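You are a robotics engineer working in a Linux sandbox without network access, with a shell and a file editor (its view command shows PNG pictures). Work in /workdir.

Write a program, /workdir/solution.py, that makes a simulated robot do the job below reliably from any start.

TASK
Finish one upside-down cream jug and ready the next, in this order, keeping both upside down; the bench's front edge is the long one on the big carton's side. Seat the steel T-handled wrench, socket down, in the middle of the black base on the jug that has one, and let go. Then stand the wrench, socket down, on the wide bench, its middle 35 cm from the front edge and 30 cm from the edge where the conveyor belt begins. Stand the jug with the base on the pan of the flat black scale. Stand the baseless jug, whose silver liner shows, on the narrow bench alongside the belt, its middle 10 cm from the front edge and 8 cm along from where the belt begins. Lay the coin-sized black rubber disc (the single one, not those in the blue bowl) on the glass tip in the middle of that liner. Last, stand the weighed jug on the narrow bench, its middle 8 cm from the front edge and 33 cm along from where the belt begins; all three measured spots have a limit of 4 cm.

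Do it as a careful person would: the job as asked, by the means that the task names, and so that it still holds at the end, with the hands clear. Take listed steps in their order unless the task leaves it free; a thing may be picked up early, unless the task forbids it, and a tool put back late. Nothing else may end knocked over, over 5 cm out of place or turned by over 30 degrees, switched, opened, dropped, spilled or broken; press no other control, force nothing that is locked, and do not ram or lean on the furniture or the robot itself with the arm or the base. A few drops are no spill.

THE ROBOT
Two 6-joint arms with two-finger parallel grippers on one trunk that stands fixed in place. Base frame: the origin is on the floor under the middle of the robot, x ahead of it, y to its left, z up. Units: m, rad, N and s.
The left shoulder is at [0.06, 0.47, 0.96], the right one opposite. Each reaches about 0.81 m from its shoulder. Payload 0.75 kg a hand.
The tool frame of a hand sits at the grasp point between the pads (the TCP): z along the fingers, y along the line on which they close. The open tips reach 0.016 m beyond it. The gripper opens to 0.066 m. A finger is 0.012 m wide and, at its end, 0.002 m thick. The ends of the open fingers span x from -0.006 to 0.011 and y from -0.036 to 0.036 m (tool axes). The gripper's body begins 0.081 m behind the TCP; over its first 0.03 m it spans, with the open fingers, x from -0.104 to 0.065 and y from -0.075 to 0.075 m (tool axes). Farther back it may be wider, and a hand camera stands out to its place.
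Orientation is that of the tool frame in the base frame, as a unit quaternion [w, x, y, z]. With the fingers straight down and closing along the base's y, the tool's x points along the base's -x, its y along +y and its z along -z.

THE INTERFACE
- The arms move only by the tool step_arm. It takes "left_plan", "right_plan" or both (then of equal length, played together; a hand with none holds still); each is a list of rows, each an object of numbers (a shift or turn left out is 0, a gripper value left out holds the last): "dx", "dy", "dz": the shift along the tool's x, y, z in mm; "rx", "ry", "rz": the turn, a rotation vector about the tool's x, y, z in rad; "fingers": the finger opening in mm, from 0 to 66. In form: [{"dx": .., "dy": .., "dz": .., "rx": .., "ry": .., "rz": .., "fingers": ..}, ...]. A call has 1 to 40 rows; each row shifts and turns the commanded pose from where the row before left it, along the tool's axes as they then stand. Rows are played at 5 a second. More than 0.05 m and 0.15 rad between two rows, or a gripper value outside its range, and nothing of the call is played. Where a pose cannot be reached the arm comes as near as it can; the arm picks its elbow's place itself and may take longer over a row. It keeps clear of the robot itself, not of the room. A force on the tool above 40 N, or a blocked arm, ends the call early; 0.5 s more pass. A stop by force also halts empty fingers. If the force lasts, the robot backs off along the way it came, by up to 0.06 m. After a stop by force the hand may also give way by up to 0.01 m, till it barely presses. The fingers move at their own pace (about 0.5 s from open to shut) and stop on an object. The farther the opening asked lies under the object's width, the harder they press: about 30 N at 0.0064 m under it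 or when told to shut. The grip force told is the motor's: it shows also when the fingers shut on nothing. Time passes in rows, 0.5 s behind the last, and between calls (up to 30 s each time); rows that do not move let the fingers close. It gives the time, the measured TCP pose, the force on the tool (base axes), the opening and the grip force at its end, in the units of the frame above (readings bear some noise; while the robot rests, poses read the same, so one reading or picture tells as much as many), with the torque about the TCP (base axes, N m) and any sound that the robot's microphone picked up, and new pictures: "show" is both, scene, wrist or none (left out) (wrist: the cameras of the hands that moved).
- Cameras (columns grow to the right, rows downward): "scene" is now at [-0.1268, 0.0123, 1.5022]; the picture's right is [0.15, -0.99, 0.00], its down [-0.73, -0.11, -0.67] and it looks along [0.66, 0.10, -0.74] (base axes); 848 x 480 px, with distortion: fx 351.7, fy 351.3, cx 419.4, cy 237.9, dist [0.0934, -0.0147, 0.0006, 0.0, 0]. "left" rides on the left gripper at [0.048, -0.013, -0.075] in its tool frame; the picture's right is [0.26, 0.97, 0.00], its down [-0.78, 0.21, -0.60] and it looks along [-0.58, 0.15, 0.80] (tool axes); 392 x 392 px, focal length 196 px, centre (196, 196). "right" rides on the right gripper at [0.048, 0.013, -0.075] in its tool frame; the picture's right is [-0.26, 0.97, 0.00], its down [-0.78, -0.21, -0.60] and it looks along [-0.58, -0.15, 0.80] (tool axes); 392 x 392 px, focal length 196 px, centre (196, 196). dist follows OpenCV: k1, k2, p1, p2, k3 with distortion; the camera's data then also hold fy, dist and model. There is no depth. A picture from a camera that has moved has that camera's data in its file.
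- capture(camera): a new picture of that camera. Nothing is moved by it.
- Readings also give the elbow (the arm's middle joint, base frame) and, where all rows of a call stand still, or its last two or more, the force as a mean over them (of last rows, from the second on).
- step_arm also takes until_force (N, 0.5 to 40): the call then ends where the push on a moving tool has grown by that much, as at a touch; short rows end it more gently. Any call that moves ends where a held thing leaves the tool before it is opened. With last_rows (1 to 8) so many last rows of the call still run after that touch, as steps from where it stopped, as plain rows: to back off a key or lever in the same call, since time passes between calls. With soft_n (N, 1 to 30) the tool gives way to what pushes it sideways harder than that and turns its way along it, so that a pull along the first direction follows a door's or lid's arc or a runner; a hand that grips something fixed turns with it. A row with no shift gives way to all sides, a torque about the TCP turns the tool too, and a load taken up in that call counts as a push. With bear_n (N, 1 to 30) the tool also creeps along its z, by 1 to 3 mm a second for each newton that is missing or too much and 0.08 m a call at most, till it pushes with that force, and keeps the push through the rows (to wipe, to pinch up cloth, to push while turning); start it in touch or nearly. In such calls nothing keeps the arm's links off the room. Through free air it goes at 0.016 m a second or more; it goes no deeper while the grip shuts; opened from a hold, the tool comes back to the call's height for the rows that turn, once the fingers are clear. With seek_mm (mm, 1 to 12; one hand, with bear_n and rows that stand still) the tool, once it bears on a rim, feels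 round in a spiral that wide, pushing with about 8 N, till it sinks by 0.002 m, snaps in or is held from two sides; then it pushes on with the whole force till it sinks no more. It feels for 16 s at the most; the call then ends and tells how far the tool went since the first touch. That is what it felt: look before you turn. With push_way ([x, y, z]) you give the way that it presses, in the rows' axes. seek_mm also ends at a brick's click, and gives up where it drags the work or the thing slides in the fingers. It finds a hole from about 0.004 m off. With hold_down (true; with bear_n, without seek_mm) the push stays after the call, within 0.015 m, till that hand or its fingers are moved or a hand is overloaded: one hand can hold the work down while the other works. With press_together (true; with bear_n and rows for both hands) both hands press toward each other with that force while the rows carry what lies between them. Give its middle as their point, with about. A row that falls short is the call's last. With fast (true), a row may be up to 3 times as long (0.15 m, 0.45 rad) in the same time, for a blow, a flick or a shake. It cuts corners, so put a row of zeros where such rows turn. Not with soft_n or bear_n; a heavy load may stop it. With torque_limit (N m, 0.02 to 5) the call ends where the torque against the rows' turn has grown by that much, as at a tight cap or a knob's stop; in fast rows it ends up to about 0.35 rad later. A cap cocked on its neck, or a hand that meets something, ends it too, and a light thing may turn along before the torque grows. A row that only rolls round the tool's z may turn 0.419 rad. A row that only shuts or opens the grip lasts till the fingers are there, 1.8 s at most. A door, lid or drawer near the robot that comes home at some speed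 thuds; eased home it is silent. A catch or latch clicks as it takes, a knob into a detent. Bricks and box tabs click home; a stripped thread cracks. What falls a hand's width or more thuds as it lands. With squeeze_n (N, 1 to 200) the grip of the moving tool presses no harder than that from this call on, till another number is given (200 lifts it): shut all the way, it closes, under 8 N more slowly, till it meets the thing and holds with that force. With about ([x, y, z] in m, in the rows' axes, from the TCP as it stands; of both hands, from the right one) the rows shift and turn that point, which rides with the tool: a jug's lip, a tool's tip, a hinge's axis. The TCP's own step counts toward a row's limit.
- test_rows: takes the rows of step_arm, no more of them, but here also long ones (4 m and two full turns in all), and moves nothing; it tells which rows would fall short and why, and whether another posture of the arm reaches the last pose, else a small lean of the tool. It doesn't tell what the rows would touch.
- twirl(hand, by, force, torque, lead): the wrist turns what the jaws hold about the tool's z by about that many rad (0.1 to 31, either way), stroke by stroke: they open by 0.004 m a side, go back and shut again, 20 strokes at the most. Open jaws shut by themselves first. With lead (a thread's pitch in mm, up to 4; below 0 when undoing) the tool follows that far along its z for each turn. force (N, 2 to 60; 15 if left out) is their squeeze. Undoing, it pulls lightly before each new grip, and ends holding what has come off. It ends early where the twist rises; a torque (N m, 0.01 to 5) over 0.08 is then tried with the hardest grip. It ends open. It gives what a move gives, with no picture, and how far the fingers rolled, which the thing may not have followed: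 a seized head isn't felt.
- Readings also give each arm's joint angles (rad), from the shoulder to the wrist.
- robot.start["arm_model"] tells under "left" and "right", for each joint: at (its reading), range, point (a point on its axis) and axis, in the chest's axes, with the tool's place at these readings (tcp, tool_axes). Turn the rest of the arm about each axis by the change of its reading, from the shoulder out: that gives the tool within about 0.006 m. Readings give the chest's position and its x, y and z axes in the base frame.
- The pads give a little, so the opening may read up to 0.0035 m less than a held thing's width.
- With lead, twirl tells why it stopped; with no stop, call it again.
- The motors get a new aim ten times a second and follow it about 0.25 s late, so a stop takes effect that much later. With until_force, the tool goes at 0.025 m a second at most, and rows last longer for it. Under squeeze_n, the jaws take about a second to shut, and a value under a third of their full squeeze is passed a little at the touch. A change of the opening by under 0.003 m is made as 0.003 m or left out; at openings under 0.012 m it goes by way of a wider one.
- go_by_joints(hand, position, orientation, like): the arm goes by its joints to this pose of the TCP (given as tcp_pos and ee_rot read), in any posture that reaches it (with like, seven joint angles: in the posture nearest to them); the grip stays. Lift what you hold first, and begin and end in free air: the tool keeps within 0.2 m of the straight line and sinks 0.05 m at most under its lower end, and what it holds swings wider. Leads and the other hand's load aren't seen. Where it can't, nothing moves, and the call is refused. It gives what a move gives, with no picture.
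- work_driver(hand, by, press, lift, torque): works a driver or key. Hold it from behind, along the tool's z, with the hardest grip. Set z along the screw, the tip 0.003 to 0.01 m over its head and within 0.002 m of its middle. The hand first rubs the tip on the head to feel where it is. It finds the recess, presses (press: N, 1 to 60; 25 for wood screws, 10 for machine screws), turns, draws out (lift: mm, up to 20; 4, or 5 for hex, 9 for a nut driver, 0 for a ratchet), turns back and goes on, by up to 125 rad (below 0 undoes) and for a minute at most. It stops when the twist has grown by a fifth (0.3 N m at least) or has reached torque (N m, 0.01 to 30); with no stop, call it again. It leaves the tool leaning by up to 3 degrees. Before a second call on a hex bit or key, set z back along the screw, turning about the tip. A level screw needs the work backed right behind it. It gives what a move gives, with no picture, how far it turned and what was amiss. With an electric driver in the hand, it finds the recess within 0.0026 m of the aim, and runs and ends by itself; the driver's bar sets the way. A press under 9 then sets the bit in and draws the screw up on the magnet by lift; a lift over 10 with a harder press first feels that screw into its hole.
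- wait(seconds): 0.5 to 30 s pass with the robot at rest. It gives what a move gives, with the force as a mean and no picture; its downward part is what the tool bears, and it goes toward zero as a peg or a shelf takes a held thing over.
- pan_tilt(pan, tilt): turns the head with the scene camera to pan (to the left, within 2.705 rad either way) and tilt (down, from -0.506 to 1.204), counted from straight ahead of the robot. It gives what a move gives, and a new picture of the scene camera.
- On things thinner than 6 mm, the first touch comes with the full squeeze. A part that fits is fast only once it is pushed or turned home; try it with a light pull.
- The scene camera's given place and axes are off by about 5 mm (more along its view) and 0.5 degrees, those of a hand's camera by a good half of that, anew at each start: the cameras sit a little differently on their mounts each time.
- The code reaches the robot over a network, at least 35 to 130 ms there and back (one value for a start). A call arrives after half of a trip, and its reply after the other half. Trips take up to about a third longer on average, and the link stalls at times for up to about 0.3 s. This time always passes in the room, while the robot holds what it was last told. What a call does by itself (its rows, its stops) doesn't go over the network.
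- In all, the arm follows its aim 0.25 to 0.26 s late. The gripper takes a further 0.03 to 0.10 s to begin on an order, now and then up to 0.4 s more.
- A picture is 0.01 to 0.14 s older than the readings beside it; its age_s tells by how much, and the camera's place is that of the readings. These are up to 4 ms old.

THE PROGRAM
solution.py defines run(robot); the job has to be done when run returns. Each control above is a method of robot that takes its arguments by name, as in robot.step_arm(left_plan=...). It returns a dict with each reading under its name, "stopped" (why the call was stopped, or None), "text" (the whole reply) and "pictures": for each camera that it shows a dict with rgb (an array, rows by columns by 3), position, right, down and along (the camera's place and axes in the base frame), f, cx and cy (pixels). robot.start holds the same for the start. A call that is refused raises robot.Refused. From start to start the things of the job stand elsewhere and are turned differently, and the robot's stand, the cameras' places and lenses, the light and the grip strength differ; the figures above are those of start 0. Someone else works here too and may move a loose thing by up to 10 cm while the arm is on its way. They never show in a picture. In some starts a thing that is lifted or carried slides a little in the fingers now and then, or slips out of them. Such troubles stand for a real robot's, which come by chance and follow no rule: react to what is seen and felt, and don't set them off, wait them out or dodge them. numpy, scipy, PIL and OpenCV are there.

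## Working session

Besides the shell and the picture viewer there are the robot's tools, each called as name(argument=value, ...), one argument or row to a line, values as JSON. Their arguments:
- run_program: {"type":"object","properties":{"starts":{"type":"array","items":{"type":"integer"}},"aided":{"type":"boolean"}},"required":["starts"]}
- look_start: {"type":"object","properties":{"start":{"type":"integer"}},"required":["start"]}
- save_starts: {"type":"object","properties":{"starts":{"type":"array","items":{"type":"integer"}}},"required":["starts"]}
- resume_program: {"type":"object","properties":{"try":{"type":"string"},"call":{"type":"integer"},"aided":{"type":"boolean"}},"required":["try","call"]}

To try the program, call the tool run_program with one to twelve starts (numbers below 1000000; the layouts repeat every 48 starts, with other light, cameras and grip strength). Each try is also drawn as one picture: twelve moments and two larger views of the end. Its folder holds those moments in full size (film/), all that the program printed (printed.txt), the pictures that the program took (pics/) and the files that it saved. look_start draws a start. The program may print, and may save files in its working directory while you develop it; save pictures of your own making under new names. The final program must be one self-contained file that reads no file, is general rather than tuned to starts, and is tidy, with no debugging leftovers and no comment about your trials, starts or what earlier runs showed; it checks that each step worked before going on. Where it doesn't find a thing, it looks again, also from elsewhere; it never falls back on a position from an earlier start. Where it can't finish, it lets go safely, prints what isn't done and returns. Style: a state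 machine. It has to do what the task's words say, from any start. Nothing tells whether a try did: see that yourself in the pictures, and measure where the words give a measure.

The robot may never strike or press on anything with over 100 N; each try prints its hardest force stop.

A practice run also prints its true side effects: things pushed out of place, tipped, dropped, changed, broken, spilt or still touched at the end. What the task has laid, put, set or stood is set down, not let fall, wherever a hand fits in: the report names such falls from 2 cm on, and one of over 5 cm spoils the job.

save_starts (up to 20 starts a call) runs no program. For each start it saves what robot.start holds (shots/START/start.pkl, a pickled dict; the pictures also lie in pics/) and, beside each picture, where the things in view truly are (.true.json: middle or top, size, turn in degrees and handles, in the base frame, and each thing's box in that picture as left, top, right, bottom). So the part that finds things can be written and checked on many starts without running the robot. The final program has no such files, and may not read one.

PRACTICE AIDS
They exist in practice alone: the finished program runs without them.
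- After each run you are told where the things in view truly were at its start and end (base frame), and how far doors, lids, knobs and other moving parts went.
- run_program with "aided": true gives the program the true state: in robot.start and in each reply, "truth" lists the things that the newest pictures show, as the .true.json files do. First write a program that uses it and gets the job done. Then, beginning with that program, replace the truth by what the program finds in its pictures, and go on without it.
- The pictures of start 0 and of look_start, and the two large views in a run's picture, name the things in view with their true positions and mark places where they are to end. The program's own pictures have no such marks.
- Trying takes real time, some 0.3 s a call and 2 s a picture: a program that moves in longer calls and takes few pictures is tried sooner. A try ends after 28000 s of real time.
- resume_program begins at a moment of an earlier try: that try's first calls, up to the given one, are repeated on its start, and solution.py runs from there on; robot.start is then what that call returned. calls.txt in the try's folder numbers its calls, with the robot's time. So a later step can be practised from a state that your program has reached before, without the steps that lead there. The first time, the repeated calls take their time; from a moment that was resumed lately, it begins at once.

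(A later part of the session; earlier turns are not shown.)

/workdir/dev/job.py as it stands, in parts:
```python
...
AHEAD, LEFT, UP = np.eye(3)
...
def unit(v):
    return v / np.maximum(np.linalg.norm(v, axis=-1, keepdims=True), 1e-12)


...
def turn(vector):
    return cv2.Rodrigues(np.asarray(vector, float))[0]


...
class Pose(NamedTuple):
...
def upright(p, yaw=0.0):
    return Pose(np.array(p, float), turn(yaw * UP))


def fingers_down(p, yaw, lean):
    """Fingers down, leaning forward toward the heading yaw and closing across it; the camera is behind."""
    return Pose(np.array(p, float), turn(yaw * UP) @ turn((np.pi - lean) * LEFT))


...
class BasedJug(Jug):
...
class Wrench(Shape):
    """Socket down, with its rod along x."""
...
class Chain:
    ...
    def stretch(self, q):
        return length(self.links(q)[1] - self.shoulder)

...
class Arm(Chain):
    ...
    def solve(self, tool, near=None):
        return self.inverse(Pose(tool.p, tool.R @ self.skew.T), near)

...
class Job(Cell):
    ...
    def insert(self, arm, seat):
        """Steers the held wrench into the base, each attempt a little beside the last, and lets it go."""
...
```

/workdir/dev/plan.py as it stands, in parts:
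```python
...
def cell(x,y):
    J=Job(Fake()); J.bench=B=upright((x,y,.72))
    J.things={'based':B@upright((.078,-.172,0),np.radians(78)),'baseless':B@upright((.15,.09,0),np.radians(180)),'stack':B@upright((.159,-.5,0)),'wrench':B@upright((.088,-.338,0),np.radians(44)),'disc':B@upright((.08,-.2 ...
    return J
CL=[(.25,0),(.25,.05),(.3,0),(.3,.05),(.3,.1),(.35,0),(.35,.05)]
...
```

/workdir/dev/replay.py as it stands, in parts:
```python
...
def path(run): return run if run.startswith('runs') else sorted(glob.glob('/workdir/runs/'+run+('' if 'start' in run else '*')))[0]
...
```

```bash
cd /workdir; cat src/p3*.py; cat /tmp/em.py; cat dev/plan.py
```

```text
# ---------------------------------------------------------------- the arms

SIDE = {"left": 1, "right": -1}
UPPER_ARM, UPPER_BEND, FOREARM, HAND = 0.30585, 0.196, 0.3, 0.1997
LIMITS = np.array([[-3.054, 3.054], [-1.815, 1.221], [0.035, 3.106], [-3.054, 3.054], [-1.832, 2.199], [-3.054, 3.054]])
WIDE_OPEN = 0.066
HIGH = 1.1                     # of the TCP, for travelling over the things


def rot_y(angle):
    c, s = np.cos(angle), np.sin(angle)
    return np.array([[c, 0, s], [0, 1, 0], [-s, 0, c]])


def rot_z(angle):
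    c, s = np.cos(angle), np.sin(angle)
    return np.array([[c, -s, 0], [s, c, 0], [0, 0, 1]])


class Chain:
    """The kinematics of one arm."""

    def __init__(self, hand):
        self.shoulder = np.array([0.06, 0.47 * SIDE[hand], 0.96])
        self.mirror = np.where([1, 0, 0, 1, 0, 1], -SIDE[hand], 1.0)

    def links(self, q):
        """The elbow, the wrist and the tool's pose."""
        swivel, shoulder, elbow, roll, bend, spin = q * self.mirror
        elbow_at = self.shoulder + UPPER_ARM * (rot_z(swivel) @ rot_y(shoulder + UPPER_BEND))[:, 2]
        forearm = rot_z(swivel) @ rot_y(shoulder + elbow)
        wrist_at = elbow_at + FOREARM * forearm[:, 2]
        R = forearm @ rot_z(roll) @ rot_y(bend) @ rot_z(spin)
        return elbow_at, wrist_at, Pose(wrist_at + HAND * R[:, 2], R)

    def forward(self, q):
        return self.links(q)[2]

    def stretch(self, q):
        return length(self.links(q)[1] - self.shoulder)

    def reach(self, q):
        return length((self.forward(q).p - self.shoulder)[:2])

    def wrist_reach(self, q):
        return length((self.links(q)[1] - self.shoulder)[:2])

    def levers(self, q, point=np.zeros(3)):
        """How a point of the tool moves with each joint."""
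        moved = np.array([self.forward(q + 1e-4 * e).put(point) for e in np.eye(6)])
        return (moved - self.forward(q).put(point)) / 1e-4

    def inverse(self, pose, near=None):
        """Joint angles with the elbow up, or None beyond reach; near picks the wrist's posture."""
        wrist = pose.p - HAND * pose.R[:, 2] - self.shoulder
        d = length(wrist)
        if not 0.12 < d < UPPER_ARM + FOREARM - 0.002:
            return None
        swivel, slope = bearing(wrist), np.arctan2(length(wrist[:2]), wrist[2])
        shoulder = slope - np.arccos((UPPER_ARM ** 2 + d * d - FOREARM ** 2) / (2 * UPPER_ARM * d)) - UPPER_BEND
        pitch = slope + np.arccos((FOREARM ** 2 + d * d - UPPER_ARM ** 2) / (2 * FOREARM * d))
        M = (rot_z(swivel) @ rot_y(pitch)).T @ pose.R
        roll, bend, spin = bearing(M[:, 2]), np.arccos(np.clip(M[2, 2], -1, 1)), np.arctan2(M[2, 1], -M[2, 0])
        arm = [swivel, shoulder, pitch - shoulder]
        ways = np.array([[*arm, roll, bend, spin], [*arm, wrap(roll + np.pi), -bend, wrap(spin + np.pi)]]) * self.mirror
        if near is None:
            return min(ways, key=lambda q: abs(q[3]))
        ways[:, 3::2] = near[3::2] + wrap(ways[:, 3::2] - near[3::2])
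        return min(ways, key=lambda q: np.abs(q - near).sum())


def margin(q):
    return -1.0 if q is None else min((q - LIMITS[:, 0]).min(), (LIMITS[:, 1] - q).min())


def eased(duration):
    t = np.linspace(0, 1, int(duration * 7.5) + 3)[1:]
    return t * t * (3 - 2 * t)


class Link:
    """The robot and its latest readings."""

    def __init__(self, robot):
        self.robot = robot
        self.now = dict(robot.start)

    def call(self, name, **arguments):
        try:
            reply = getattr(self.robot, name)(**arguments)
        except self.robot.Refused as refusal:
            raise Refusal(f"{name} was refused: {refusal}") from refusal
        self.now.update(reply)
        return reply


class Arm(Chain):
    """Moves one arm so that the tool, not only its command, follows a path.

    Each joint trails its command by a dead band of friction. The band's middle is learnt from the
    readings, and the command leads the joint by half the band. The tool's true axes differ from the
    read ones by a skew, which is learnt from how upright things look to the hand's camera."""

    BODY = np.vstack([grid([-0.028, 0.028], np.linspace(-0.075, 0.075, 7), [-0.081, -0.112]),
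                      grid([-0.104, -0.065], [-0.022, 0.022], [-0.095, -0.125]),
                      grid([0.062], [-0.026, 0.026], [-0.065, -0.095]),
                      grid([-0.03, 0.03], [-0.025, 0.025], [-0.15, -0.2])])

    def __init__(self, link, hand):
        super().__init__(hand)
        self.link, self.hand = link, hand
        self.aim = self.forward(self.joints())
        self.sag = np.zeros(6)
        self.skew = np.eye(3)
        self.mount = None
        self.offset = np.zeros(3)  # where this hand finds things, less where the head finds them
        self.load = None           # what it holds

    def read(self, name):
        return self.link.now[f"{self.hand}_{name}"]

    def joints(self):
        """The joint angles, made finer by the reading of the TCP."""
        q = np.delete(np.array(self.read("joint angles"), float), 2)
        return q + np.linalg.lstsq(self.levers(q).T, self.read("tcp_pos") - self.forward(q).p, rcond=0.1)[0]

    def read_pose(self):
        return self.forward(self.joints())

    def width(self):
        return self.read("gripper_width")

    def holds(self):
        return bool(self.load) and self.width() > 0.4 * self.load.width

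    def is_laden(self):
        return bool(self.load) and not isinstance(self.load.shape, Disc)

    def is_overdrawn(self, q):
        """Whether the load is so far out that the shoulder can hardly lift it."""
        return self.is_laden() and self.reach(q) > 0.64

    def is_taxed(self, q):
        """Whether the friction of shoulder and elbow passes for a hard push if one lifts while the other sinks."""
        return self.stretch(q) > (0.51 if self.is_laden() else 0.575)

    def tool(self, q=None):
        pose = self.read_pose() if q is None else self.forward(q)
        return Pose(pose.p, pose.R @ self.skew)

    def solve(self, tool, near=None):
        return self.inverse(Pose(tool.p, tool.R @ self.skew.T), near)

    def strain(self, tool):
        """How awkward a pose is: near a joint's limit, at full stretch or with a straight wrist."""
        q = self.solve(tool)
        if margin(q) < 0.06:
            return np.inf
        stretch = self.stretch(q)
        return (4 * max(0.3 - margin(q), 0) + 30 * max(stretch - 0.52, 0) + 200 * max(stretch - 0.58, 0)
                + 4 * max(0.35 - abs(q[4]), 0) * (0.5 + abs(q[3])) + 40 * max(0.2 - abs(q[4]), 0)
                + 0.3 * q[3] ** 2 + 0.05 * q[5] ** 2)

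    def level(self, thing):
        """Corrects the skew by a thing that is known to be upright, and gives that thing's corrected pose."""
        tool = self.tool()
        skew = turn_of(self.read_pose().R.T @ turn(-thing.tilt()) @ tool.R)
        self.skew = turn(skew * min(1.0, 0.14 / max(length(skew), 1e-6)))
        return self.tool() @ tool.inverse() @ thing

    def body(self, q):
        """Points on the hand and the forearm."""
        elbow, wrist, _ = self.links(q)
        forearm = np.linspace(elbow, wrist, 7) - 0.035 * UP
        return np.vstack([self.tool(q).put(self.BODY), forearm])

    def friction(self, q):
        """Middle and half width of each joint's dead band."""
        _, wrist, tool = self.links(q)
        reach = length(((tool.p + wrist) / 2 - self.shoulder)[:2])
        middle = self.sag + np.array([0, 0.005 + 0.03 * reach, 0.003, 0, 0.001, 0])
        if self.is_laden():
            middle += self.reach(q) * np.array([0, 0.03, 0.006, 0, 0, 0])
        return middle, np.array([0.003, 0.002 + 0.039 * reach, 0.008, 0.0025, 0.0045, 0.003])

    def lag(self):
        q = self.joints()
        commanded = self.inverse(self.aim, q)
        return self.friction(q)[0] if commanded is None else np.clip(q - commanded, -0.08, 0.08)

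    def call(self, name, **arguments):
        reply = self.link.call(name, **arguments)
        if reply["stopped"]:
            self.aim = self.read_pose()
            kind = Overload if "force" in reply["stopped"] else Trouble
            raise kind(f"the {self.hand} arm was stopped: {reply['stopped']}")
        return reply

    def send(self, poses, fingers=None, rest=0, **options):
        rows = []
        for pose in poses:
            step = self.aim.inverse() @ pose
            spin = turn_of(step.R)
            parts = int(max(length(step.p) / 0.045, length(spin) / 0.14)) + 1
            for k in range(parts):
                shift = turn(spin * k / parts).T @ step.p * 1000 / parts
                rows.append(dict(zip(("dx", "dy", "dz", "rx", "ry", "rz"), np.r_[shift, spin / parts].tolist())))
            self.aim = pose
        rows += [{"dx": 0.0} for _ in range(rest)]
        if fingers is not None:
            rows[0]["fingers"] = float(fingers * 1000)
        for first in range(0, len(rows), 40):
            reply = self.call("step_arm", **{self.hand + "_plan": rows[first:first + 40]}, **options)
            if "out of reach" in reply["text"]:
                self.aim = self.read_pose()
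                self.reset()
                raise Trouble(f"the {self.hand} arm fell short")
        return reply

    def by_joints(self, q):
        q = q - self.friction(q)[0]
        pose = self.forward(q)
        self.call("go_by_joints", hand=self.hand, position=pose.p.tolist(), like=np.insert(q, 2, 0.0).tolist(),
                  orientation=np.roll(Rotation.from_matrix(pose.R).as_quat(), 1).tolist())
        self.aim = pose

    def reset(self):
        """Makes the commanded pose known exactly, from which the rows are counted."""
        with suppress(Refusal):
            self.by_joints(self.joints())

    def relax(self):
        """Puts the command in the middle of the dead bands, so that the arm stays put when the fingers move."""
        q = self.joints()
        self.send([self.forward(q - self.friction(q)[0])])

    def follow(self, path, **options):
        """Plays a path, and resumes it after a stop that the joints' friction may have caused.

        Each joint then makes up for what it has given way as it goes on, not before."""
        for _ in range(3):
            try:
                return self.play(self.stairs(path), **options)
            except Overload:
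                q = self.joints()
                if not self.is_taxed(q) or (self.load and not self.holds()):
                    raise
                rest = np.array(path[np.argmin(length(np.array(path) - q)):])
                gone = np.cumsum(np.abs(np.diff(rest, axis=0, prepend=rest[:1])), 0)
                path = list(rest + (q - rest[0]) * (1 - gone / np.maximum(gone[-1], 1e-3)))
        return self.play(self.stairs(path), **options)

    def stairs(self, path):
        """The path with a taxed shoulder and elbow taking turns where they would work against each other."""
        points, rows = np.array([self.joints(), *path]), []
        steps = np.diff(points, axis=0)[:, 1:3] * [0.6, 0.35]
        rise = 0.02 if self.load and isinstance(self.load.shape, Jug) else 0.04
        for opposed, part in groupby(range(len(path)), lambda k: steps[k].prod() < 0 and self.is_taxed(path[k])):
            part = list(part)
            if not opposed:
                rows += [path[k] for k in part]
                continue
            climbed = np.r_[0, np.cumsum(np.abs(steps[part]).min(1))]
            marks = np.linspace(0, climbed[-1], int(climbed[-1] / rise) + 2)
            corners = np.column_stack([np.interp(marks, climbed, joint) for joint in points[part[0]:part[-1] + 2].T])
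            for a, b in zip(corners, corners[1:]):
                top = (a + b) / 2
                lifted = top[1:3] - np.minimum(a, b)[1:3]
                top += [0, *-lifted, 0, lifted.sum() * np.cos(top[3]), 0]
                rows += self.swung(a, top, 0.08) + self.swung(top, b, 0.08)
        return rows

    def play(self, path, **options):
        """Plays a list of joint angles, one a row. A taxed shoulder or elbow that rests leans the other's way."""
        before, lag = self.joints(), self.lag()
        q, way, poses = before, np.zeros(6), []
        for goal in path:
            moving = np.abs(goal - q) > 0.0015
            way, q = np.where(moving, np.sign(goal - q), way), np.where(moving, goal, q)
            if moving[1] != moving[2] and self.is_taxed(goal):
                way[1:3] = way[1:3] @ moving[1:3] * np.where(moving[1:3], 1, [0.9, 1.2])
            middle, half = self.friction(goal)
            lag = np.where(way == 0, lag, middle - way * half)
            poses.append(self.forward(goal - lag))
        reply = self.send(poses, **options)
        lag, (middle, half) = self.lag(), self.friction(path[-1])
        slid = (self.joints() - before) * way > 0.004
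        self.sag += 0.5 * (np.where(slid, lag + way * half, np.clip(middle, lag - half, lag + half)) - middle)
        return reply

    def swing(self, path, **options):
        """Follows a path in free air. Rows cannot take the wrist through its straight posture; the joints can."""
        for bent, part in groupby(range(len(path)), lambda k: abs(path[k][4]) > 0.17):
            part = list(part)
            if not bent:
                with suppress(Refusal):
                    self.by_joints(path[min(part[-1] + 1, len(path) - 1)])
                    continue
            self.follow([path[k] for k in part], **options)

    def straight(self, q, tools, speed):
        """Joint angles from q along straight lines through the tool poses, or None."""
        poses = [self.tool(q), *tools]
        legs = [(a, b.p - a.p, turn_of(a.R.T @ b.R)) for a, b in zip(poses, poses[1:])]
        ends = np.cumsum([max(length(shift), length(spin) / 5, 1e-4) / speed for _, shift, spin in legs])
        path = []
        for s in np.interp(eased(ends[-1]) * ends[-1], np.r_[0, ends], np.arange(len(legs) + 1)):
            k = min(int(s), len(legs) - 1)
            start, shift, spin = legs[k]
            before, q = q, self.solve(Pose(start.p + shift * (s - k), start.R @ turn(spin * (s - k))), q)
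            if margin(q) < 0.01 or np.abs(q - before).max() > 0.5:
                return None
            path.append(q)
        return path

    def swung(self, q, goal, speed):
        """Joint angles from q to the goal's, each joint going evenly."""
        duration = np.max(np.abs(goal - q) * [0.5, 0.5, 0.4, 0.2, 0.25, 0.2]) / speed
        return [q + (goal - q) * s for s in eased(duration)]

    def move(self, *tools, speed=0.12, **options):
        path = self.straight(self.joints(), tools, speed)
        if path is None:
            raise Trouble(f"the {self.hand} arm cannot reach {np.round(tools[-1].p, 2)}")
        return self.follow(path, **options)

    def rise(self, height):
        """Lifts the tool; where the shoulder is too weak for that, by the elbow."""
        q = self.joints()
        shift = self.links(q - [0, 0, height / FOREARM, 0, 0, 0])[1] - self.links(q)[1]
        lifted = self.solve(self.tool().shifted(shift), q)
        if self.is_overdrawn(q) and margin(lifted) > 0.01:
            self.follow(self.swung(q, lifted, 0.05))
        else:
            self.move(self.tool().shifted(height * UP), speed=0.05)
        if self.is_taxed(self.joints()):
            self.relax()

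    def inch(self, shift, lip=-1.0):
        """Shifts the load finely: sideways by swivel and wrist and, while it is true sideways, down by the shoulder.

        The joints move in jerks, so each step goes by the readings. The last part of the way, as long as lip,
        is not steered. It ends where the load is held up."""
        foot, q, way = self.load.pose.p, self.joints(), np.zeros(6)
        goal, command = self.tool().put(foot) + shift, q - self.lag()
        for _ in range(30):
            before, q = q, self.joints()
            miss, levers = goal - self.tool(q).put(foot), self.levers(q, self.skew @ foot)
            need, (middle, half) = np.zeros(6), self.friction(q)
            if -miss[2] > lip:
                need[[0, 4]] = np.linalg.solve(levers[[0, 4], :2].T, miss[:2])
            aside, lead = np.abs(need) * length(levers), command - q + middle
            pushed = np.sign(need) * (aside > 0.0006)
            if shift[2] < 0 and miss[2] < -0.001 and lead[1] < half[1] + 0.014 and aside.max() < 0.001:
                pushed[1], need[1] = 1, miss[2] / levers[1, 2]
            if not pushed.any() and not way.any():
                return
            lead = np.maximum(pushed * lead, 0.4 * half) + np.clip(0.6 * np.abs(need), 0.0015, 0.004)
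            held = command - np.where(way == 0, q - before, 0.004 * way)
            command, way = np.where(pushed == 0, held, q - middle + pushed * lead), pushed
            self.send([self.forward(command)])

    def settle(self, tool, within):
        for _ in range(4):
            miss = self.tool().inverse() @ tool
            if length(miss.p) < within and length(turn_of(miss.R)) < 10 * within:
                break
            self.move(tool, speed=0.04)

    def touch_down(self, press, most):
        """Sinks in small steps till the tool stays behind its command by press more than it did in the air."""
        start, least = self.aim.p[2], np.inf
        self.move(self.tool().shifted(-0.003 * UP), speed=0.02)
        while start - self.aim.p[2] < most + press + 0.03:
            behind = self.read_pose().p[2] - self.aim.p[2]
            least = min(least, behind)
            if behind - least > press or self.read("wrist_force")[2] > 18:
                return True
            self.send([self.aim.shifted(-0.003 * UP)])
        return False

    def grip(self, opening, force=200):
        self.send([], fingers=opening, rest=6, squeeze_n=force)
        return self.width()

    def picture(self):
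        return self.send([], rest=1, show="wrist")["pictures"].get(self.hand) or \
            self.link.call("capture", camera=self.hand)["pictures"][self.hand]

    def look(self):
        picture, tool = self.picture(), self.tool()
        return View(picture, tool @ self.mount).without((Fingers(self.width()), tool))
import sys; sys.path.insert(0,'/workdir/dev')
from plan import *
def mid(yaw,lean,roll,a=0.012):
    R=turn(roll*AHEAD)@fingers_down(np.zeros(3),yaw,lean).R
    return Pose(Wrench.ROD_HEIGHT*UP-R@[0.003,0,0.016-a],R)
E=[Hold(mid(y,-0.95,r),0.03,(0.004,0.012),0.0) for y in (0,np.pi) for r in (-.3,-.15,0,.15,.3)]
M=[Hold(mid(y,l,r,0.01),0.02,(0.004,0.012),0.0) for y in (0,np.pi) for l in (-.15,0,.15) for r in (-.9,.9)]
for x,y in CL:
  print(x,y)
  for nm,H in (('E',E),('M',M),('side',[h for h in HOLDS['wrench'] if h.play<1])):
    best=[]
    for k in range(2):
        J=cell(x,y); J.things['wrench']=J.things['based']@upright(BasedJug.SEAT*UP,np.pi/4+k*np.pi/2)
        c=J.choose('wrench',J.goals('wrench',J.things['wrench'],J.spot_of('wrench')),H)
        if c: show(J,'wrench',c) if print(nm,k,end='') is None else 0
  J=cell(x,y); jug=J.things['based']
  c=J.choose('wrench',[(jug@upright(BasedJug.SEAT*UP,np.pi/4+k*np.pi/2),0) for k in (0,2)]); print('ins123',end=''); show(J,'wrench',c)
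import sys,pickle; sys.path.insert(0,'/workdir/dev')
from job import *
np.set_printoptions(suppress=True,precision=0,linewidth=220)
class Fake:
    class Refused(Exception): pass
    def __init__(s): s.start=pickle.load(open('/workdir/shots/0/start.pkl','rb'))
def cell(x,y):
    J=Job(Fake()); J.bench=B=upright((x,y,.72))
    J.things={'based':B@upright((.078,-.172,0),np.radians(78)),'baseless':B@upright((.15,.09,0),np.radians(180)),'stack':B@upright((.159,-.5,0)),'wrench':B@upright((.088,-.338,0),np.radians(44)),'disc':B@upright((.08,-.26,0)),'scale':B@upright((.25,-.268,0))}
    return J
CL=[(.25,0),(.25,.05),(.3,0),(.3,.05),(.3,.1),(.35,0),(.35,.05)]
def show(J,name,c):
    arm,h,g=c; T=J.things[name]@h.tool; a,b=arm.solve(T),arm.solve(g@h.tool)
    f=lambda q:f'{np.degrees(q)} s {arm.stretch(q):.3f} r {length((arm.forward(q).p-arm.shoulder)[:2]):.2f}'
    print(f'  {name:8} {arm.hand:5} {f(a)} -> {f(b)}')
if __name__=='__main__':
  for x,y in CL:
    J=cell(x,y); print(x,y)
    jug,wrench=J.things['based'],J.things['wrench']
    seats=[jug@upright(BasedJug.SEAT*UP,np.pi/4+k*np.pi/2) for k in range(4)]
    c=J.choose('wrench',[(s,.3*abs(wrap(s.yaw()-wrench.yaw()))+J.onward_strain(s)) for s in seats]); show(J,'wrench',c); J.things['wrench']=c[2]
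    for name,place,later in (('wrench',J.spot_of('wrench'),()),('based',J.pan(),[J.spot_of('baseless').p]),('baseless',J.spot_of('baseless'),[J.spot_of('based').p]),('disc',None,()),('based',J.spot_of('based'),())):
        G=J.goals(name,J.things[name],place,later) if place else [(upright(J.things['baseless'].put(BaselessJug.SEAT*UP),yaw),.2*abs(yaw)) for yaw in np.arange(-12,12)*np.pi/12]
        c=J.choose(name,G); show(J,name,c); J.things[name]=c[2]
```

```bash
cd /workdir; cat src/p0*.py; grep -n "class Wrench" -A48 src/p1*.py; cat /tmp/sw.py
```

```text
"""Finishes one upside-down jug and readies the next, as a state machine.

The head camera finds the bench and the things. A hand's own camera then measures each thing
against the fingers before it is taken, and every step is checked before the next one begins.
"""
from contextlib import suppress
from copy import copy
from itertools import combinations, cycle, groupby, product
from typing import NamedTuple

import cv2
import numpy as np
from scipy.spatial.transform import Rotation

# ---------------------------------------------------------------- geometry

AHEAD, LEFT, UP = np.eye(3)
ALL_ROUND = np.arange(-12, 12) * np.pi / 12


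class Trouble(Exception):
    """A step did not work; the state machine looks again and retries."""


class Refusal(Trouble):
    """The robot did not take a call, and nothing has moved."""


class Overload(Trouble):
    """A move was stopped by force."""


def unit(v):
    return v / np.maximum(np.linalg.norm(v, axis=-1, keepdims=True), 1e-12)


def length(v):
    return np.linalg.norm(v, axis=-1)


def wrap(angle, period=2 * np.pi):
    return (angle + period / 2) % period - period / 2


def turn(vector):
    return cv2.Rodrigues(np.asarray(vector, float))[0]


def turn_of(R):
    return Rotation.from_matrix(R).as_rotvec()


def heading(angle):
    return np.stack([np.cos(angle), np.sin(angle), np.zeros_like(angle, float)], -1)


def bearing(v):
    return np.arctan2(v[1], v[0])


def grid(*axes):
    return np.stack(np.meshgrid(*axes, indexing="ij"), -1).reshape(-1, len(axes))


class Pose(NamedTuple):
    p: np.ndarray
    R: np.ndarray

    def __matmul__(self, other):
        return Pose(self.p + self.R @ other.p, self.R @ other.R)

    def inverse(self):
        return Pose(-self.R.T @ self.p, self.R.T)

    def put(self, points):
        return points @ self.R.T + self.p

    def local(self, points):
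        return (points - self.p) @ self.R

    def shifted(self, by):
        return Pose(self.p + by, self.R)

    def turned(self, by, about):
        R = turn(by)
        return Pose(about + R @ (self.p - about), R @ self.R)

    def yaw(self):
        return bearing(self.R[:, 0])

    def tilt(self):
        """The turn that has taken the z axis away from the vertical."""
        return unit(np.cross(UP, self.R[:, 2])) * np.arccos(np.clip(self.R[2, 2], -1, 1))


def upright(p, yaw=0.0):
    return Pose(np.array(p, float), turn(yaw * UP))


def fingers_down(p, yaw, lean):
    """Fingers down, leaning forward toward the heading yaw and closing across it; the camera is behind."""
    return Pose(np.array(p, float), turn(yaw * UP) @ turn((np.pi - lean) * LEFT))
252:class Wrench(Shape):
253-    """Socket down, with its rod along x."""
254-
255-    top = 0.06
256-    symmetry = np.pi
257-    held_share, swings = 0.5, np.linspace(-0.9, 0.9, 23)
258-    leanings = [0.07, 0.16, 0.27]    # beside its seat
259-    OUTER, INNER, RIM_HEIGHT = 0.035, 0.0323, 0.0604
260-    ROD_HEIGHT, ROD_HALF, ROD_RADIUS, TAPE_RADIUS = 0.0663, 0.11, 0.0048, 0.0061
261-
262-    def round_outline(self, eye):
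263-        count, z = self.dense(40, eye), np.linspace(0.006, 0.05, self.dense(8, eye))
264-        return np.vstack([circle(self.OUTER + self.flare(eye), self.RIM_HEIGHT, count, BRIGHT),
265-                          circle(self.INNER - self.flare(eye), self.RIM_HEIGHT, count, DARK),
266-                          flanks(z, np.full(len(z), self.OUTER), eye, ANY), circle(self.OUTER, 0.0, count, ANY)])
267-
268-    def rod(self, count):
269-        return np.linspace(-1, 1, count)[:, None] * (self.ROD_HALF - 0.004) * AHEAD + self.ROD_HEIGHT * UP
270-
271-    def turning_outline(self, eye):
272-        rod = self.rod(self.dense(36, eye))
273-        radius = np.where(np.abs(rod[:, :1]) < 0.024, self.TAPE_RADIUS, self.ROD_RADIUS)
274-        return tube(rod, radius, radius, eye, ANY)
275-
276-    def hulls(self, eye):
277-        rod = self.rod(23)[:, None] + np.roll(circle(self.ROD_RADIUS, 0.0, 8, ANY)[:, :3], 1, 1)
278-        return [self.round_outline(eye)[:, :3], rod.reshape(-1, 3)]
279-
280-    def gap(self, points):
281-        on_rod = np.clip(points[..., :1], -self.ROD_HALF, self.ROD_HALF) * AHEAD + self.ROD_HEIGHT * UP
282-        return np.minimum(cylinder_gap(points, self.OUTER, 0.0, self.top), length(points - on_rod) - self.ROD_RADIUS)
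283-
284-    def skin(self):
285-        return np.vstack([self.rod(11)] + [circle(self.OUTER, z, 12, ANY)[:, :3] for z in (0.0, self.top)])
286-
287-
288:class WrenchedJug(BasedJug):
289-    """With the wrench on it, at a pose in the jug's frame."""
290-
291-    def __init__(self, pose):
292-        self.wrench, self.pose = Wrench(), pose
293-
294-    def on_top(self, rows):
295-        points, tangents, outward, contrast = np.hsplit(rows, 4)
296-        return rows_of(self.pose.put(points), tangents @ self.pose.R.T, outward @ self.pose.R.T, contrast)
297-
298-    def round_outline(self, eye):
299-        return np.vstack([super().round_outline(eye), self.on_top(self.wrench.round_outline(self.pose.local(eye)))])
300-
301-    def turning_outline(self, eye):
302-        return np.vstack([super().turning_outline(eye), self.on_top(self.wrench.turning_outline(self.pose.local(eye)))])
303-
304-    def gap(self, points):
305-        return np.minimum(super().gap(points), self.wrench.gap(self.pose.local(points)))
306-
307-    def has_colour(self, view, pose):
308-        return True
309-
310-
311-class Disc(Shape):
312-    top = 0.002
313-    symmetry = 0.0
314-    least_share, least_count = 0.7, 12
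315-    swings, slide = np.linspace(-0.6, 0.6, 11), 0.004
316-    leanings = [0.45]          # beside its seat
317-    RADIUS, EDGE, KNOB, HEIGHT = 0.0145, 0.0012, 0.0059, 0.0073
318-
319-    def __init__(self, squash=np.eye(3), near_rim=ANY):
320-        self.squash, self.near_rim = squash, near_rim
321-
322-    def in_seat(self):
323-        """On the liner, its darker mirror image borders on the near rim."""
324-        return Disc(self.squash, np.negative(DARK))
325-
326-    def strays(self):
327-        """Flat on the dome."""
328-        steps = np.arange(-3, 4) * 0.015
329-        places = [np.r_[xy, BaselessJug.dome(length(xy))] for xy in grid(steps, steps) if length(xy) < 0.05]
330-        normals = unit((places + BaselessJug.LINER * UP) / BaselessJug.LINER ** 2)
331-        return [Pose(p, turn(np.cross(UP, n))) for p, n in zip(places, normals)]
332-
333-    def rested(self, pose, eye):
334-        slides = np.outer(np.linspace(-0.007, 0.007, 57), unit(pose.p - eye))
335-        rim = pose.put(self.skin()) + slides[:, None]
336-        gaps = rim[..., 2] - BaselessJug.dome(length(rim[..., :2]))
import re,glob,os,numpy as np
FR={10:(.25,0),13:(.25,0),5:(.25,.05),18:(.25,.05),24:(.25,.05),12:(.35,0)}
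for k in (6,7,8,22,25,27):FR[k]=(.3,0)
for k in (4,9,11,14,16,17,21,23,29):FR[k]=(.3,.05)
for k in (1,15,26,28):FR[k]=(.3,.1)
for k in (0,2,3,19,20):FR[k]=(.35,.05)
import sys
for d in sorted(glob.glob('/workdir/runs/'+(sys.argv[1] if len(sys.argv)>1 else '03[2-9]')+'_start*')):
    n=int(d.split('start')[1])%48; fx,by=FR.get(n,(0,0)); out=[]; inside=False
    for l in open(d+'/out.txt'):
        m=re.match(r'#\d+ (\w+) t=\S+ socket w \[\s*(\S+)\s+(\S+)\s+(\S+)\] y\S+ t(\d+)',l)
        if m:
            was=inside; inside=m[1]=='stand_wrench'
            if inside and float(m[4])<800: out.append('->(%d,%d)t%s'%(float(m[2])-(fx+.35)*1e3,float(m[3])-(by+.3)*1e3,m[5]))
        elif inside and 'choose' in l:
            m=re.search(r'choose (\w+) z \[(\S+), (\S+), (\S+)\]',l)
            out.append((m[1][0]+('side' if float(m[4])>-.6 else 'top')) if m else 'none')
        elif inside and 'STOP' in l: out.append('F' if 'force' in l else 'S' if 'left the tool' in l else '?')
    print(os.path.basename(d),(fx,by),' '.join(out)[:150].replace('F F','FF').replace('F F','FF'))
```

```bash
cd /workdir; ./py /tmp/sw.py '0[34]*' | tail -60; ./py /tmp/em.py
```

```text
0.25 0
E 0  wrench   left  [  69.   37.   56.   -9.   32. -159.] s 0.560 r 0.69 -> [ 1. 53. 77. 68. 60. 71.] s 0.508 r 0.56
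M 1  wrench   left  [ 67.  39.  51.   1.  38. -84.] s 0.569 r 0.69 -> [ 16.  38. 107. -19. -18. -70.] s 0.407 r 0.56
side 1  wrench   left  [ 77.  40.  60. -57.  22. -28.] s 0.551 r 0.71 -> [ 21.  45. 111.  -8. -45. -87.] s 0.391 r 0.56
ins123  wrench   right [ 22.  12. 139.  20.  16. -40.] s 0.265 r 0.31 -> [ 41.   6.  90.  14.  82. -83.] s 0.470 r 0.40
0.25 0.05
E 0  wrench   left  [  69.   27.   73.  -21.   27. -155.] s 0.520 r 0.64 -> [-5. 50. 82. 69. 58. 58.] s 0.493 r 0.55
M 1  wrench   left  [ 65.  27.  71.   4.  30. -89.] s 0.526 r 0.65 -> [  9.  37. 109. -33. -21. -61.] s 0.397 r 0.55
side 0  wrench   left  [ 49.  35.  69.  72.  68. 163.] s 0.531 r 0.60 -> [  9.  42. 119. -26. -52. -91.] s 0.357 r 0.52
side 1  wrench   left  [ 75.  29.  79. -76.  18.  -8.] s 0.504 r 0.66 -> [ 14.  44. 114. -17. -48. -83.] s 0.376 r 0.54
ins123  wrench   right [ 31.  15. 135.  11.  17. -22.] s 0.287 r 0.34 -> [ 47.  13.  80.  14.  83. -78.] s 0.499 r 0.44
0.3 0
E 0  wrench   left  [  64.   43.   46.   -1.   36. -168.] s 0.579 r 0.71 -> [  10.   46.   93.  -60.  -22. -125.] s 0.459 r 0.61
M 1  wrench   left  [62. 46. 39.  7. 44. 88.] s 0.589 r 0.71 -> [  4.  50.  81.  78.  37. -13.] s 0.498 r 0.61
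side 1  wrench   left  [ 72.  43.  54. -43.  20. -43.] s 0.564 r 0.73 -> [ 19.  49.  99. -13. -37. -83.] s 0.436 r 0.61
ins123  wrench   right [ 19.  18. 129.  17.  21. -41.] s 0.312 r 0.36 -> [ 37.  14.  79.  14.  86. -87.] s 0.502 r 0.44
0.3 0.05
E 0  wrench   left  [  67.   33.   65.  -35.   33. -158.] s 0.541 r 0.67 -> [ 16.  44.  98.  38. -22. 132.] s 0.440 r 0.60
M 1  wrench   left  [ 63.  33.  62.  -8.  35. 100.] s 0.548 r 0.67 -> [ -2.  51.  78.  71.  45. -20.] s 0.507 r 0.60
side 1  wrench   left  [ 73.  34.  70. -70.  24. -16.] s 0.527 r 0.68 -> [  9.  47. 104. -35. -44. -76.] s 0.417 r 0.58
ins123  wrench   right [ 27.  20. 125.  11.  22. -27.] s 0.331 r 0.38 -> [ 42.  21.  69.  14.  88. -81.] s 0.530 r 0.47
0.3 0.1
E 0  wrench   left  [  65.   23.   80.  -38.   27. -154.] s 0.499 r 0.62 -> [  9.  43. 101.  22. -21. 144.] s 0.429 r 0.59
M 1  wrench   left  [60. 23. 77. -5. 28. 97.] s 0.508 r 0.62 -> [ -8.  52.  76.  68.  50. -21.] s 0.511 r 0.59
side 0  wrench   left  [ 42.  35.  69.  71.  76. 161.] s 0.531 r 0.57 -> [  9.  45. 110. -10. -44. -96.] s 0.395 r 0.57
side 1  wrench   left  [ 71.  25.  86. -84.  21.  -0.] s 0.481 r 0.64 -> [  1.  47. 105. -43. -46. -73.] s 0.413 r 0.57
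ins123  wrench   right [ 34.  22. 123.  13.  15. -23.] s 0.338 r 0.41 -> [ 44.  28.  59.  20.  89. -78.] s 0.554 r 0.51
0.35 0
side 1  wrench   left  [53. 47. 47. 34. 21. 56.] s 0.577 r 0.74 -> [ 12.  53.  88.  12. -30.  85.] s 0.476 r 0.65
ins123  wrench   right [ 15.  22. 122.  29.  20. -56.] s 0.343 r 0.40 -> [ 31.  23.  67.  20.  91. -92.] s 0.535 r 0.47
0.35 0.05
M 1  wrench   left  [ 59.  39.  50.  -2.  39. -87.] s 0.572 r 0.69 -> [ 19.  53.  73. -75.  30.   8.] s 0.519 r 0.65
side 1  wrench   left  [ 68.  38.  64. -59.  21. -28.] s 0.543 r 0.70 -> [  8.  52.  91. -42. -37. -68.] s 0.466 r 0.63
ins123  wrench   right [ 22.  24. 119.  22.  20. -41.] s 0.359 r 0.42 -> [ 36.  30.  56.  20.  93. -86.] s 0.560 r 0.51Traceback (most recent call last):
  File "/tmp/sw.py", line 10, in <module>
    for l in open(d+'/out.txt'):
             ~~~~^^^^^^^^^^^^^^
FileNotFoundError: [Errno 2] No such file or directory: '/workdir/runs/030_start6/out.txt'
```

```bash
cd /workdir; ./py /tmp/sw.py '03[5-9]*'; ./py /tmp/sw.py '04*'; ls runs | tail -15
```

```text
035_start13 (0.25, 0) lside ->(10,-6)t0
035_start18 (0.25, 0.05) lside ->(-4,-6)t0
035_start26 (0.3, 0.1) lside ->(11,-10)t0
035_start3 (0.35, 0.05) lside ->(-1,-7)t0
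035_start7 (0.3, 0) lside FFFFFFFFFFFFFF ->(-30,-27)t0 ltop ->(0,-1)t0
035_start9 (0.3, 0.05) lside ->(-1,8)t0
036_start11 (0.3, 0.05) lside ->(-25,2)t10 ltop ->(2,-6)t0
036_start14 (0.3, 0.05) lside ->(1,1)t0
036_start16 (0.3, 0.05) lside ->(-7,19)t10
036_start17 (0.3, 0.05) lside ->(23,5)t0
036_start19 (0.35, 0.05) lside ->(-35,-13)t10 ltop ->(8,-2)t0
036_start8 (0.3, 0) lside FFFF ->(2,5)t0
037_start19 (0.35, 0.05) 
038_start20 (0.35, 0.05) lside ->(-13,4)t14 lside ->(4,0)t0
038_start21 (0.3, 0.05) lside ->(7,20)t0
038_start22 (0.3, 0) lside ->(-24,20)t14 ltop ->(-4,-3)t0
038_start23 (0.3, 0.05) lside ->(0,10)t0
038_start24 (0.25, 0.05) lside ->(-36,-19)t1 ltop ->(4,-2)t0
038_start25 (0.3, 0) lside ->(3,-1)t0
038_start27 (0.3, 0) lside ->(-6,8)t0
038_start28 (0.3, 0.1) lside ->(3,-10)t0
038_start29 (0.3, 0.05) lside ->(7,0)t0
039_start49 (0.3, 0.1) lside ? ->(7,2)t0
039_start50 (0.35, 0.05) lside ->(-9,9)t0
039_start54 (0.3, 0) lside ->(-8,5)t0
039_start56 (0.3, 0) lside FFFFFFFF ->(-38,-6)t0 ltop ->(1,2)t0
039_start58 (0.25, 0) lside ->(15,5)t0
039_start60 (0.35, 0) lside FFFF ->(-8,-11)t0
039_start61 (0.25, 0) lside F ->(21,-29)t0 ltop S ->(60,-10)t0 ltop FFFFFFFFFFFFFFFFFFFFFFFFFFFFFF ? FFFFF ? FFFFFFFFFFFFFFF 
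039_start62 (0.3, 0.05) lside ->(-5,1)t0
039_start66 (0.25, 0.05) lside ->(3,-1)t0
039_start67 (0.35, 0.05) lside lside ->(-24,48)t0 ltop ->(3,1)t0
039_start68 (0.35, 0.05) lside ->(7,-18)t0
039_start74 (0.3, 0.1) lside ? ->(-19,8)t7
040_start106 (0.25, 0) lside ->(6,15)t0
040_start108 (0.35, 0) lside F ->(10,-4)t0
040_start48 (0.35, 0.05) lside ->(9,-9)t0
040_start50 (0.35, 0.05) lside S ->(2,-61)t0 lside FFFFFFFFFFFFFFFFFFFFFFFFFFFFFFFFFFFFFFFFFFFFFFFFFFFFFFFFFFFFFF 
040_start51 (0.35, 0.05) lside ->(8,3)t0
040_start53 (0.25, 0.05) lside ->(18,-2)t0
040_start55 (0.3, 0) lside F ->(-7,15)t16 ->(35,81)t90 none rside ->(35,81)t90 none rtop ->(35,81)t90 none rside ->(35,81)t90 none rtop ->(35,81)t90 none rside F ->(35,81)
040_start56 (0.3, 0) lside ->(17,9)t0
040_start57 (0.3, 0.05) lside ->(7,-12)t0
040_start61 (0.25, 0) lside ->(17,-28)t0
040_start63 (0.3, 0.1) lside ->(17,-15)t0
040_start70 (0.3, 0) lside ->(0,2)t0
039_start67
039_start68
039_start74
040_start106
040_start108
040_start48
040_start50
040_start51
040_start53
040_start55
040_start56
040_start57
040_start61
040_start63
040_start70
```

```bash
cd /workdir; cat > /tmp/e2.py <<'EOF'
import sys; sys.path.insert(0,'/workdir/dev')
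from plan import *
def mid(yaw,lean,roll,a=0.010,d=0.0):
    R=turn(roll*AHEAD)@fingers_down(np.zeros(3),yaw,lean).R
    back=-unit(R[:,2]*[1,0,0])
    return Pose(Wrench.ROD_HEIGHT*UP+d*back-R@[0.003,0,0.016-a],R)
for x,y in CL:
  print(x,y)
  J=cell(x,y); W=J.things['based']@upright(BasedJug.SEAT*UP,np.pi/4); A=J.arms['left']
  for l,d in ((0.9,0.004),(1.0,0.008),(1.1,0.012)):
    s=''
    for r in (-.45,-.3,-.15,0,.15,.3,.45):
      for yaw in (0,np.pi):
        q=A.solve(W@mid(yaw,-l,r,d=d))
        if q is not None: s+=' | %5.2f %4.0f %3.0f %4.0f s%.3f'%(r,*np.degrees(q[3:]),A.stretch(q))
    print(' ',l,s)
EOF
./py /tmp/e2.py; grep -n "class Fingers" -A45 src/p1*.py
```

```text
0.25 0
  0.9  | -0.45  -42  50 -158 s0.578 | -0.30  -34  47 -157 s0.575 | -0.15  -26  43 -157 s0.571 |  0.00  -17  40 -159 s0.567 |  0.15   -6  36 -161 s0.563 |  0.30    5  33 -165 s0.558 |  0.45   18  31 -171 s0.553
  1.0  | -0.45  -50  40 -148 s0.556 | -0.30  -43  36 -148 s0.554 | -0.15  -34  33 -149 s0.551 |  0.00  -25  29 -150 s0.547 |  0.15  -13  26 -154 s0.543 |  0.30    1  22 -161 s0.539 |  0.45   18  20 -170 s0.535
  1.1  | -0.45  -63  32 -136 s0.537 | -0.30  -56  28 -135 s0.534 | -0.15  -49  24 -134 s0.532 |  0.00  -40  20 -136 s0.529 |  0.15  -28  16 -139 s0.525 |  0.30  -12  13 -148 s0.522 |  0.45   14  10 -166 s0.518
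0.25 0.05
  0.9  | -0.45  -48  42 -150 s0.532 | -0.30  -39  39 -151 s0.530 | -0.15  -29  35 -154 s0.527 |  0.00  -17  32 -158 s0.523 |  0.15   -4  29 -164 s0.520 |  0.30   11  27 -172 s0.516 |  0.45   27  26  179 s0.511
  1.0  | -0.45  -58  34 -139 s0.511 | -0.30  -50  30 -140 s0.508 | -0.15  -40  26 -143 s0.506 |  0.00  -28  22 -148 s0.503 |  0.15  -12  19 -156 s0.500 |  0.30    8  16 -169 s0.496 |  0.45   32  16  174 s0.492
  1.1  | -0.45  -73  28 -125 s0.490 | -0.30  -67  24 -123 s0.489 | -0.15  -59  19 -123 s0.486 |  0.00  -50  15 -126 s0.484 |  0.15  -34  10 -134 s0.481 |  0.30   -4   6 -157 s0.478 |  0.45   49   6  157 s0.475
0.3 0
  0.9  | -0.45  -36  50 -166 s0.591 | -0.30  -28  48 -166 s0.589 | -0.15  -19  46 -166 s0.587 |  0.00  -10  43 -167 s0.585 |  0.15    0  41 -169 s0.582 |  0.30   11  39 -172 s0.579 |  0.45   22  37 -175 s0.575
  1.0  | -0.45  -44  38 -158 s0.570 | -0.30  -35  36 -158 s0.569 | -0.15  -25  33 -160 s0.567 |  0.00  -15  31 -162 s0.564 |  0.15   -3  29 -166 s0.562 |  0.30   10  27 -171 s0.559 |  0.45   24  26 -178 s0.556
  1.1  | -0.45  -55  29 -146 s0.551 | -0.30  -46  26 -147 s0.549 | -0.15  -36  23 -149 s0.548 |  0.00  -24  20 -153 s0.546 |  0.15  -10  18 -159 s0.544 |  0.30    8  16 -169 s0.541 |  0.45   28  15  178 s0.539
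0.3 0.05
  0.9  | -0.45  -42  40 -158 s0.546 | -0.30  -32  38 -161 s0.545 | -0.15  -21  35 -164 s0.544 |  0.00   -9  33 -168 s0.542 |  0.15    4  32 -174 s0.540 |  0.30   17  31  180 s0.538 |  0.45   31  31  173 s0.535
  1.0  | -0.45  -51  31 -149 s0.525 | -0.30  -41  28 -152 s0.525 | -0.15  -29  25 -156 s0.523 |  0.00  -14  23 -163 s0.522 |  0.15    2  21 -172 s0.520 |  0.30   20  20  177 s0.518 |  0.45   38  21  167 s0.515
  1.1  | -0.45  -67  24 -133 s0.506 | -0.30  -57  20 -135 s0.505 | -0.15  -45  16 -140 s0.504 |  0.00  -28  13 -150 s0.503 |  0.15   -4  11 -167 s0.501 |  0.30   27  10  171 s0.499 |  0.45   54  12  151 s0.497
0.3 0.1
  0.9  | -0.45  -47  34 -153 s0.503 | -0.30  -35  31 -158 s0.503 | -0.15  -21  29 -164 s0.502 |  0.00   -6  27 -172 s0.501 |  0.15   10  27  179 s0.500 |  0.30   26  27  170 s0.499 |  0.45   41  29  161 s0.497
  1.0  | -0.45  -58  26 -141 s0.482 | -0.30  -46  22 -147 s0.482 | -0.15  -30  19 -155 s0.481 |  0.00  -11  17 -168 s0.481 |  0.15   12  16  177 s0.479 |  0.30   34  17  162 s0.478 |  0.45   53  20  150 s0.476
  1.1  | -0.45  -79  20 -121 s0.462 | -0.30  -69  15 -124 s0.462 | -0.15  -54  11 -131 s0.462 |  0.00  -27   7 -151 s0.461 |  0.15   20   6  169 s0.460 |  0.30   58   9  137 s0.459 |  0.45   78  13  125 s0.457
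0.35 0
  0.9  |  0.30   13  50 -175 s0.603 |  0.45   23  48 -176 s0.601
  1.0  | -0.45  -35  39 -169 s0.588 | -0.30  -26  38 -170 s0.587 | -0.15  -16  37 -171 s0.587 |  0.00   -6  36 -173 s0.586 |  0.15    4  35 -175 s0.584 |  0.30   15  34 -178 s0.583 |  0.45   27  33  179 s0.581
  1.1  | -0.45  -44  28 -159 s0.569 | -0.30  -34  26 -161 s0.568 | -0.15  -22  24 -165 s0.568 |  0.00  -10  23 -169 s0.567 |  0.15    3  22 -174 s0.566 |  0.30   18  21  180 s0.565 |  0.45   32  21  173 s0.563
0.35 0.05
  0.9  | -0.45  -35  40 -168 s0.565 | -0.30  -24  39 -171 s0.565 | -0.15  -13  38 -174 s0.565 |  0.00   -2  37 -178 s0.565 |  0.15   10  37  179 s0.564 |  0.30   21  37  175 s0.564 |  0.45   32  38  171 s0.562
  1.0  | -0.45  -42  30 -160 s0.544 | -0.30  -30  28 -165 s0.545 | -0.15  -17  26 -170 s0.545 |  0.00   -3  26 -176 s0.545 |  0.15   11  26  177 s0.544 |  0.30   26  26  170 s0.543 |  0.45   39  27  164 s0.542
  1.1  | -0.45  -56  21 -147 s0.525 | -0.30  -42  18 -153 s0.526 | -0.15  -25  16 -162 s0.526 |  0.00   -6  15 -174 s0.526 |  0.15   15  15  173 s0.525 |  0.30   35  16  161 s0.524 |  0.45   52  18  151 s0.523
419:class Fingers(Shape):
420-    """In the tool's frame. The y of a point on a finger is counted from its pad."""
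421-
422-    EDGES = np.array([[[0.0, -0.2, 18.1], [-20.7, 5.5, -37.5]],
423-                      [[7.9, 0.8, 17.9], [12.2, 10.4, -3.5]],
424-                      [[5.8, 0.2, 15.6], [2.2, 0.1, 15.4]]]) / 1000
425-    BLADE = np.array([[8, -0.5, 16], [0, -0.5, 16], [8, 2.5, 16], [0, 2.5, 16], [15.5, 17, -18], [13, 2, -18],
426-                      [-25, 6, -48], [-25, 30, -48], [15, 25, -40], [15, 4, -40]]) / 1000
427-    KNUCKLE = np.array([[x, y, z] for x, z in ((-22, -50), (-22, -70), (20, -32), (27, -42), (27, -70))
428-                        for y in (4, 60)]) / 1000
429-
430-    def __init__(self, opening):
431-        self.opening = opening
432-
433-    def both(self, points):
434-        return [(points + self.opening / 2 * LEFT) * [1, side, 1] for side in (1, -1)]
435-
436-    def turning_outline(self, eye):
437-        return np.vstack([segment(*edge, out, count, DARK) for edges, side in zip(self.both(self.EDGES), (1, -1))
438-                          for edge, out, count in zip(edges, (-side * LEFT, side * LEFT + UP, UP), (30, 16, 6))])
439-
440-    def hulls(self, eye):
441-        return self.both(self.BLADE) + self.both(self.KNUCKLE)
```

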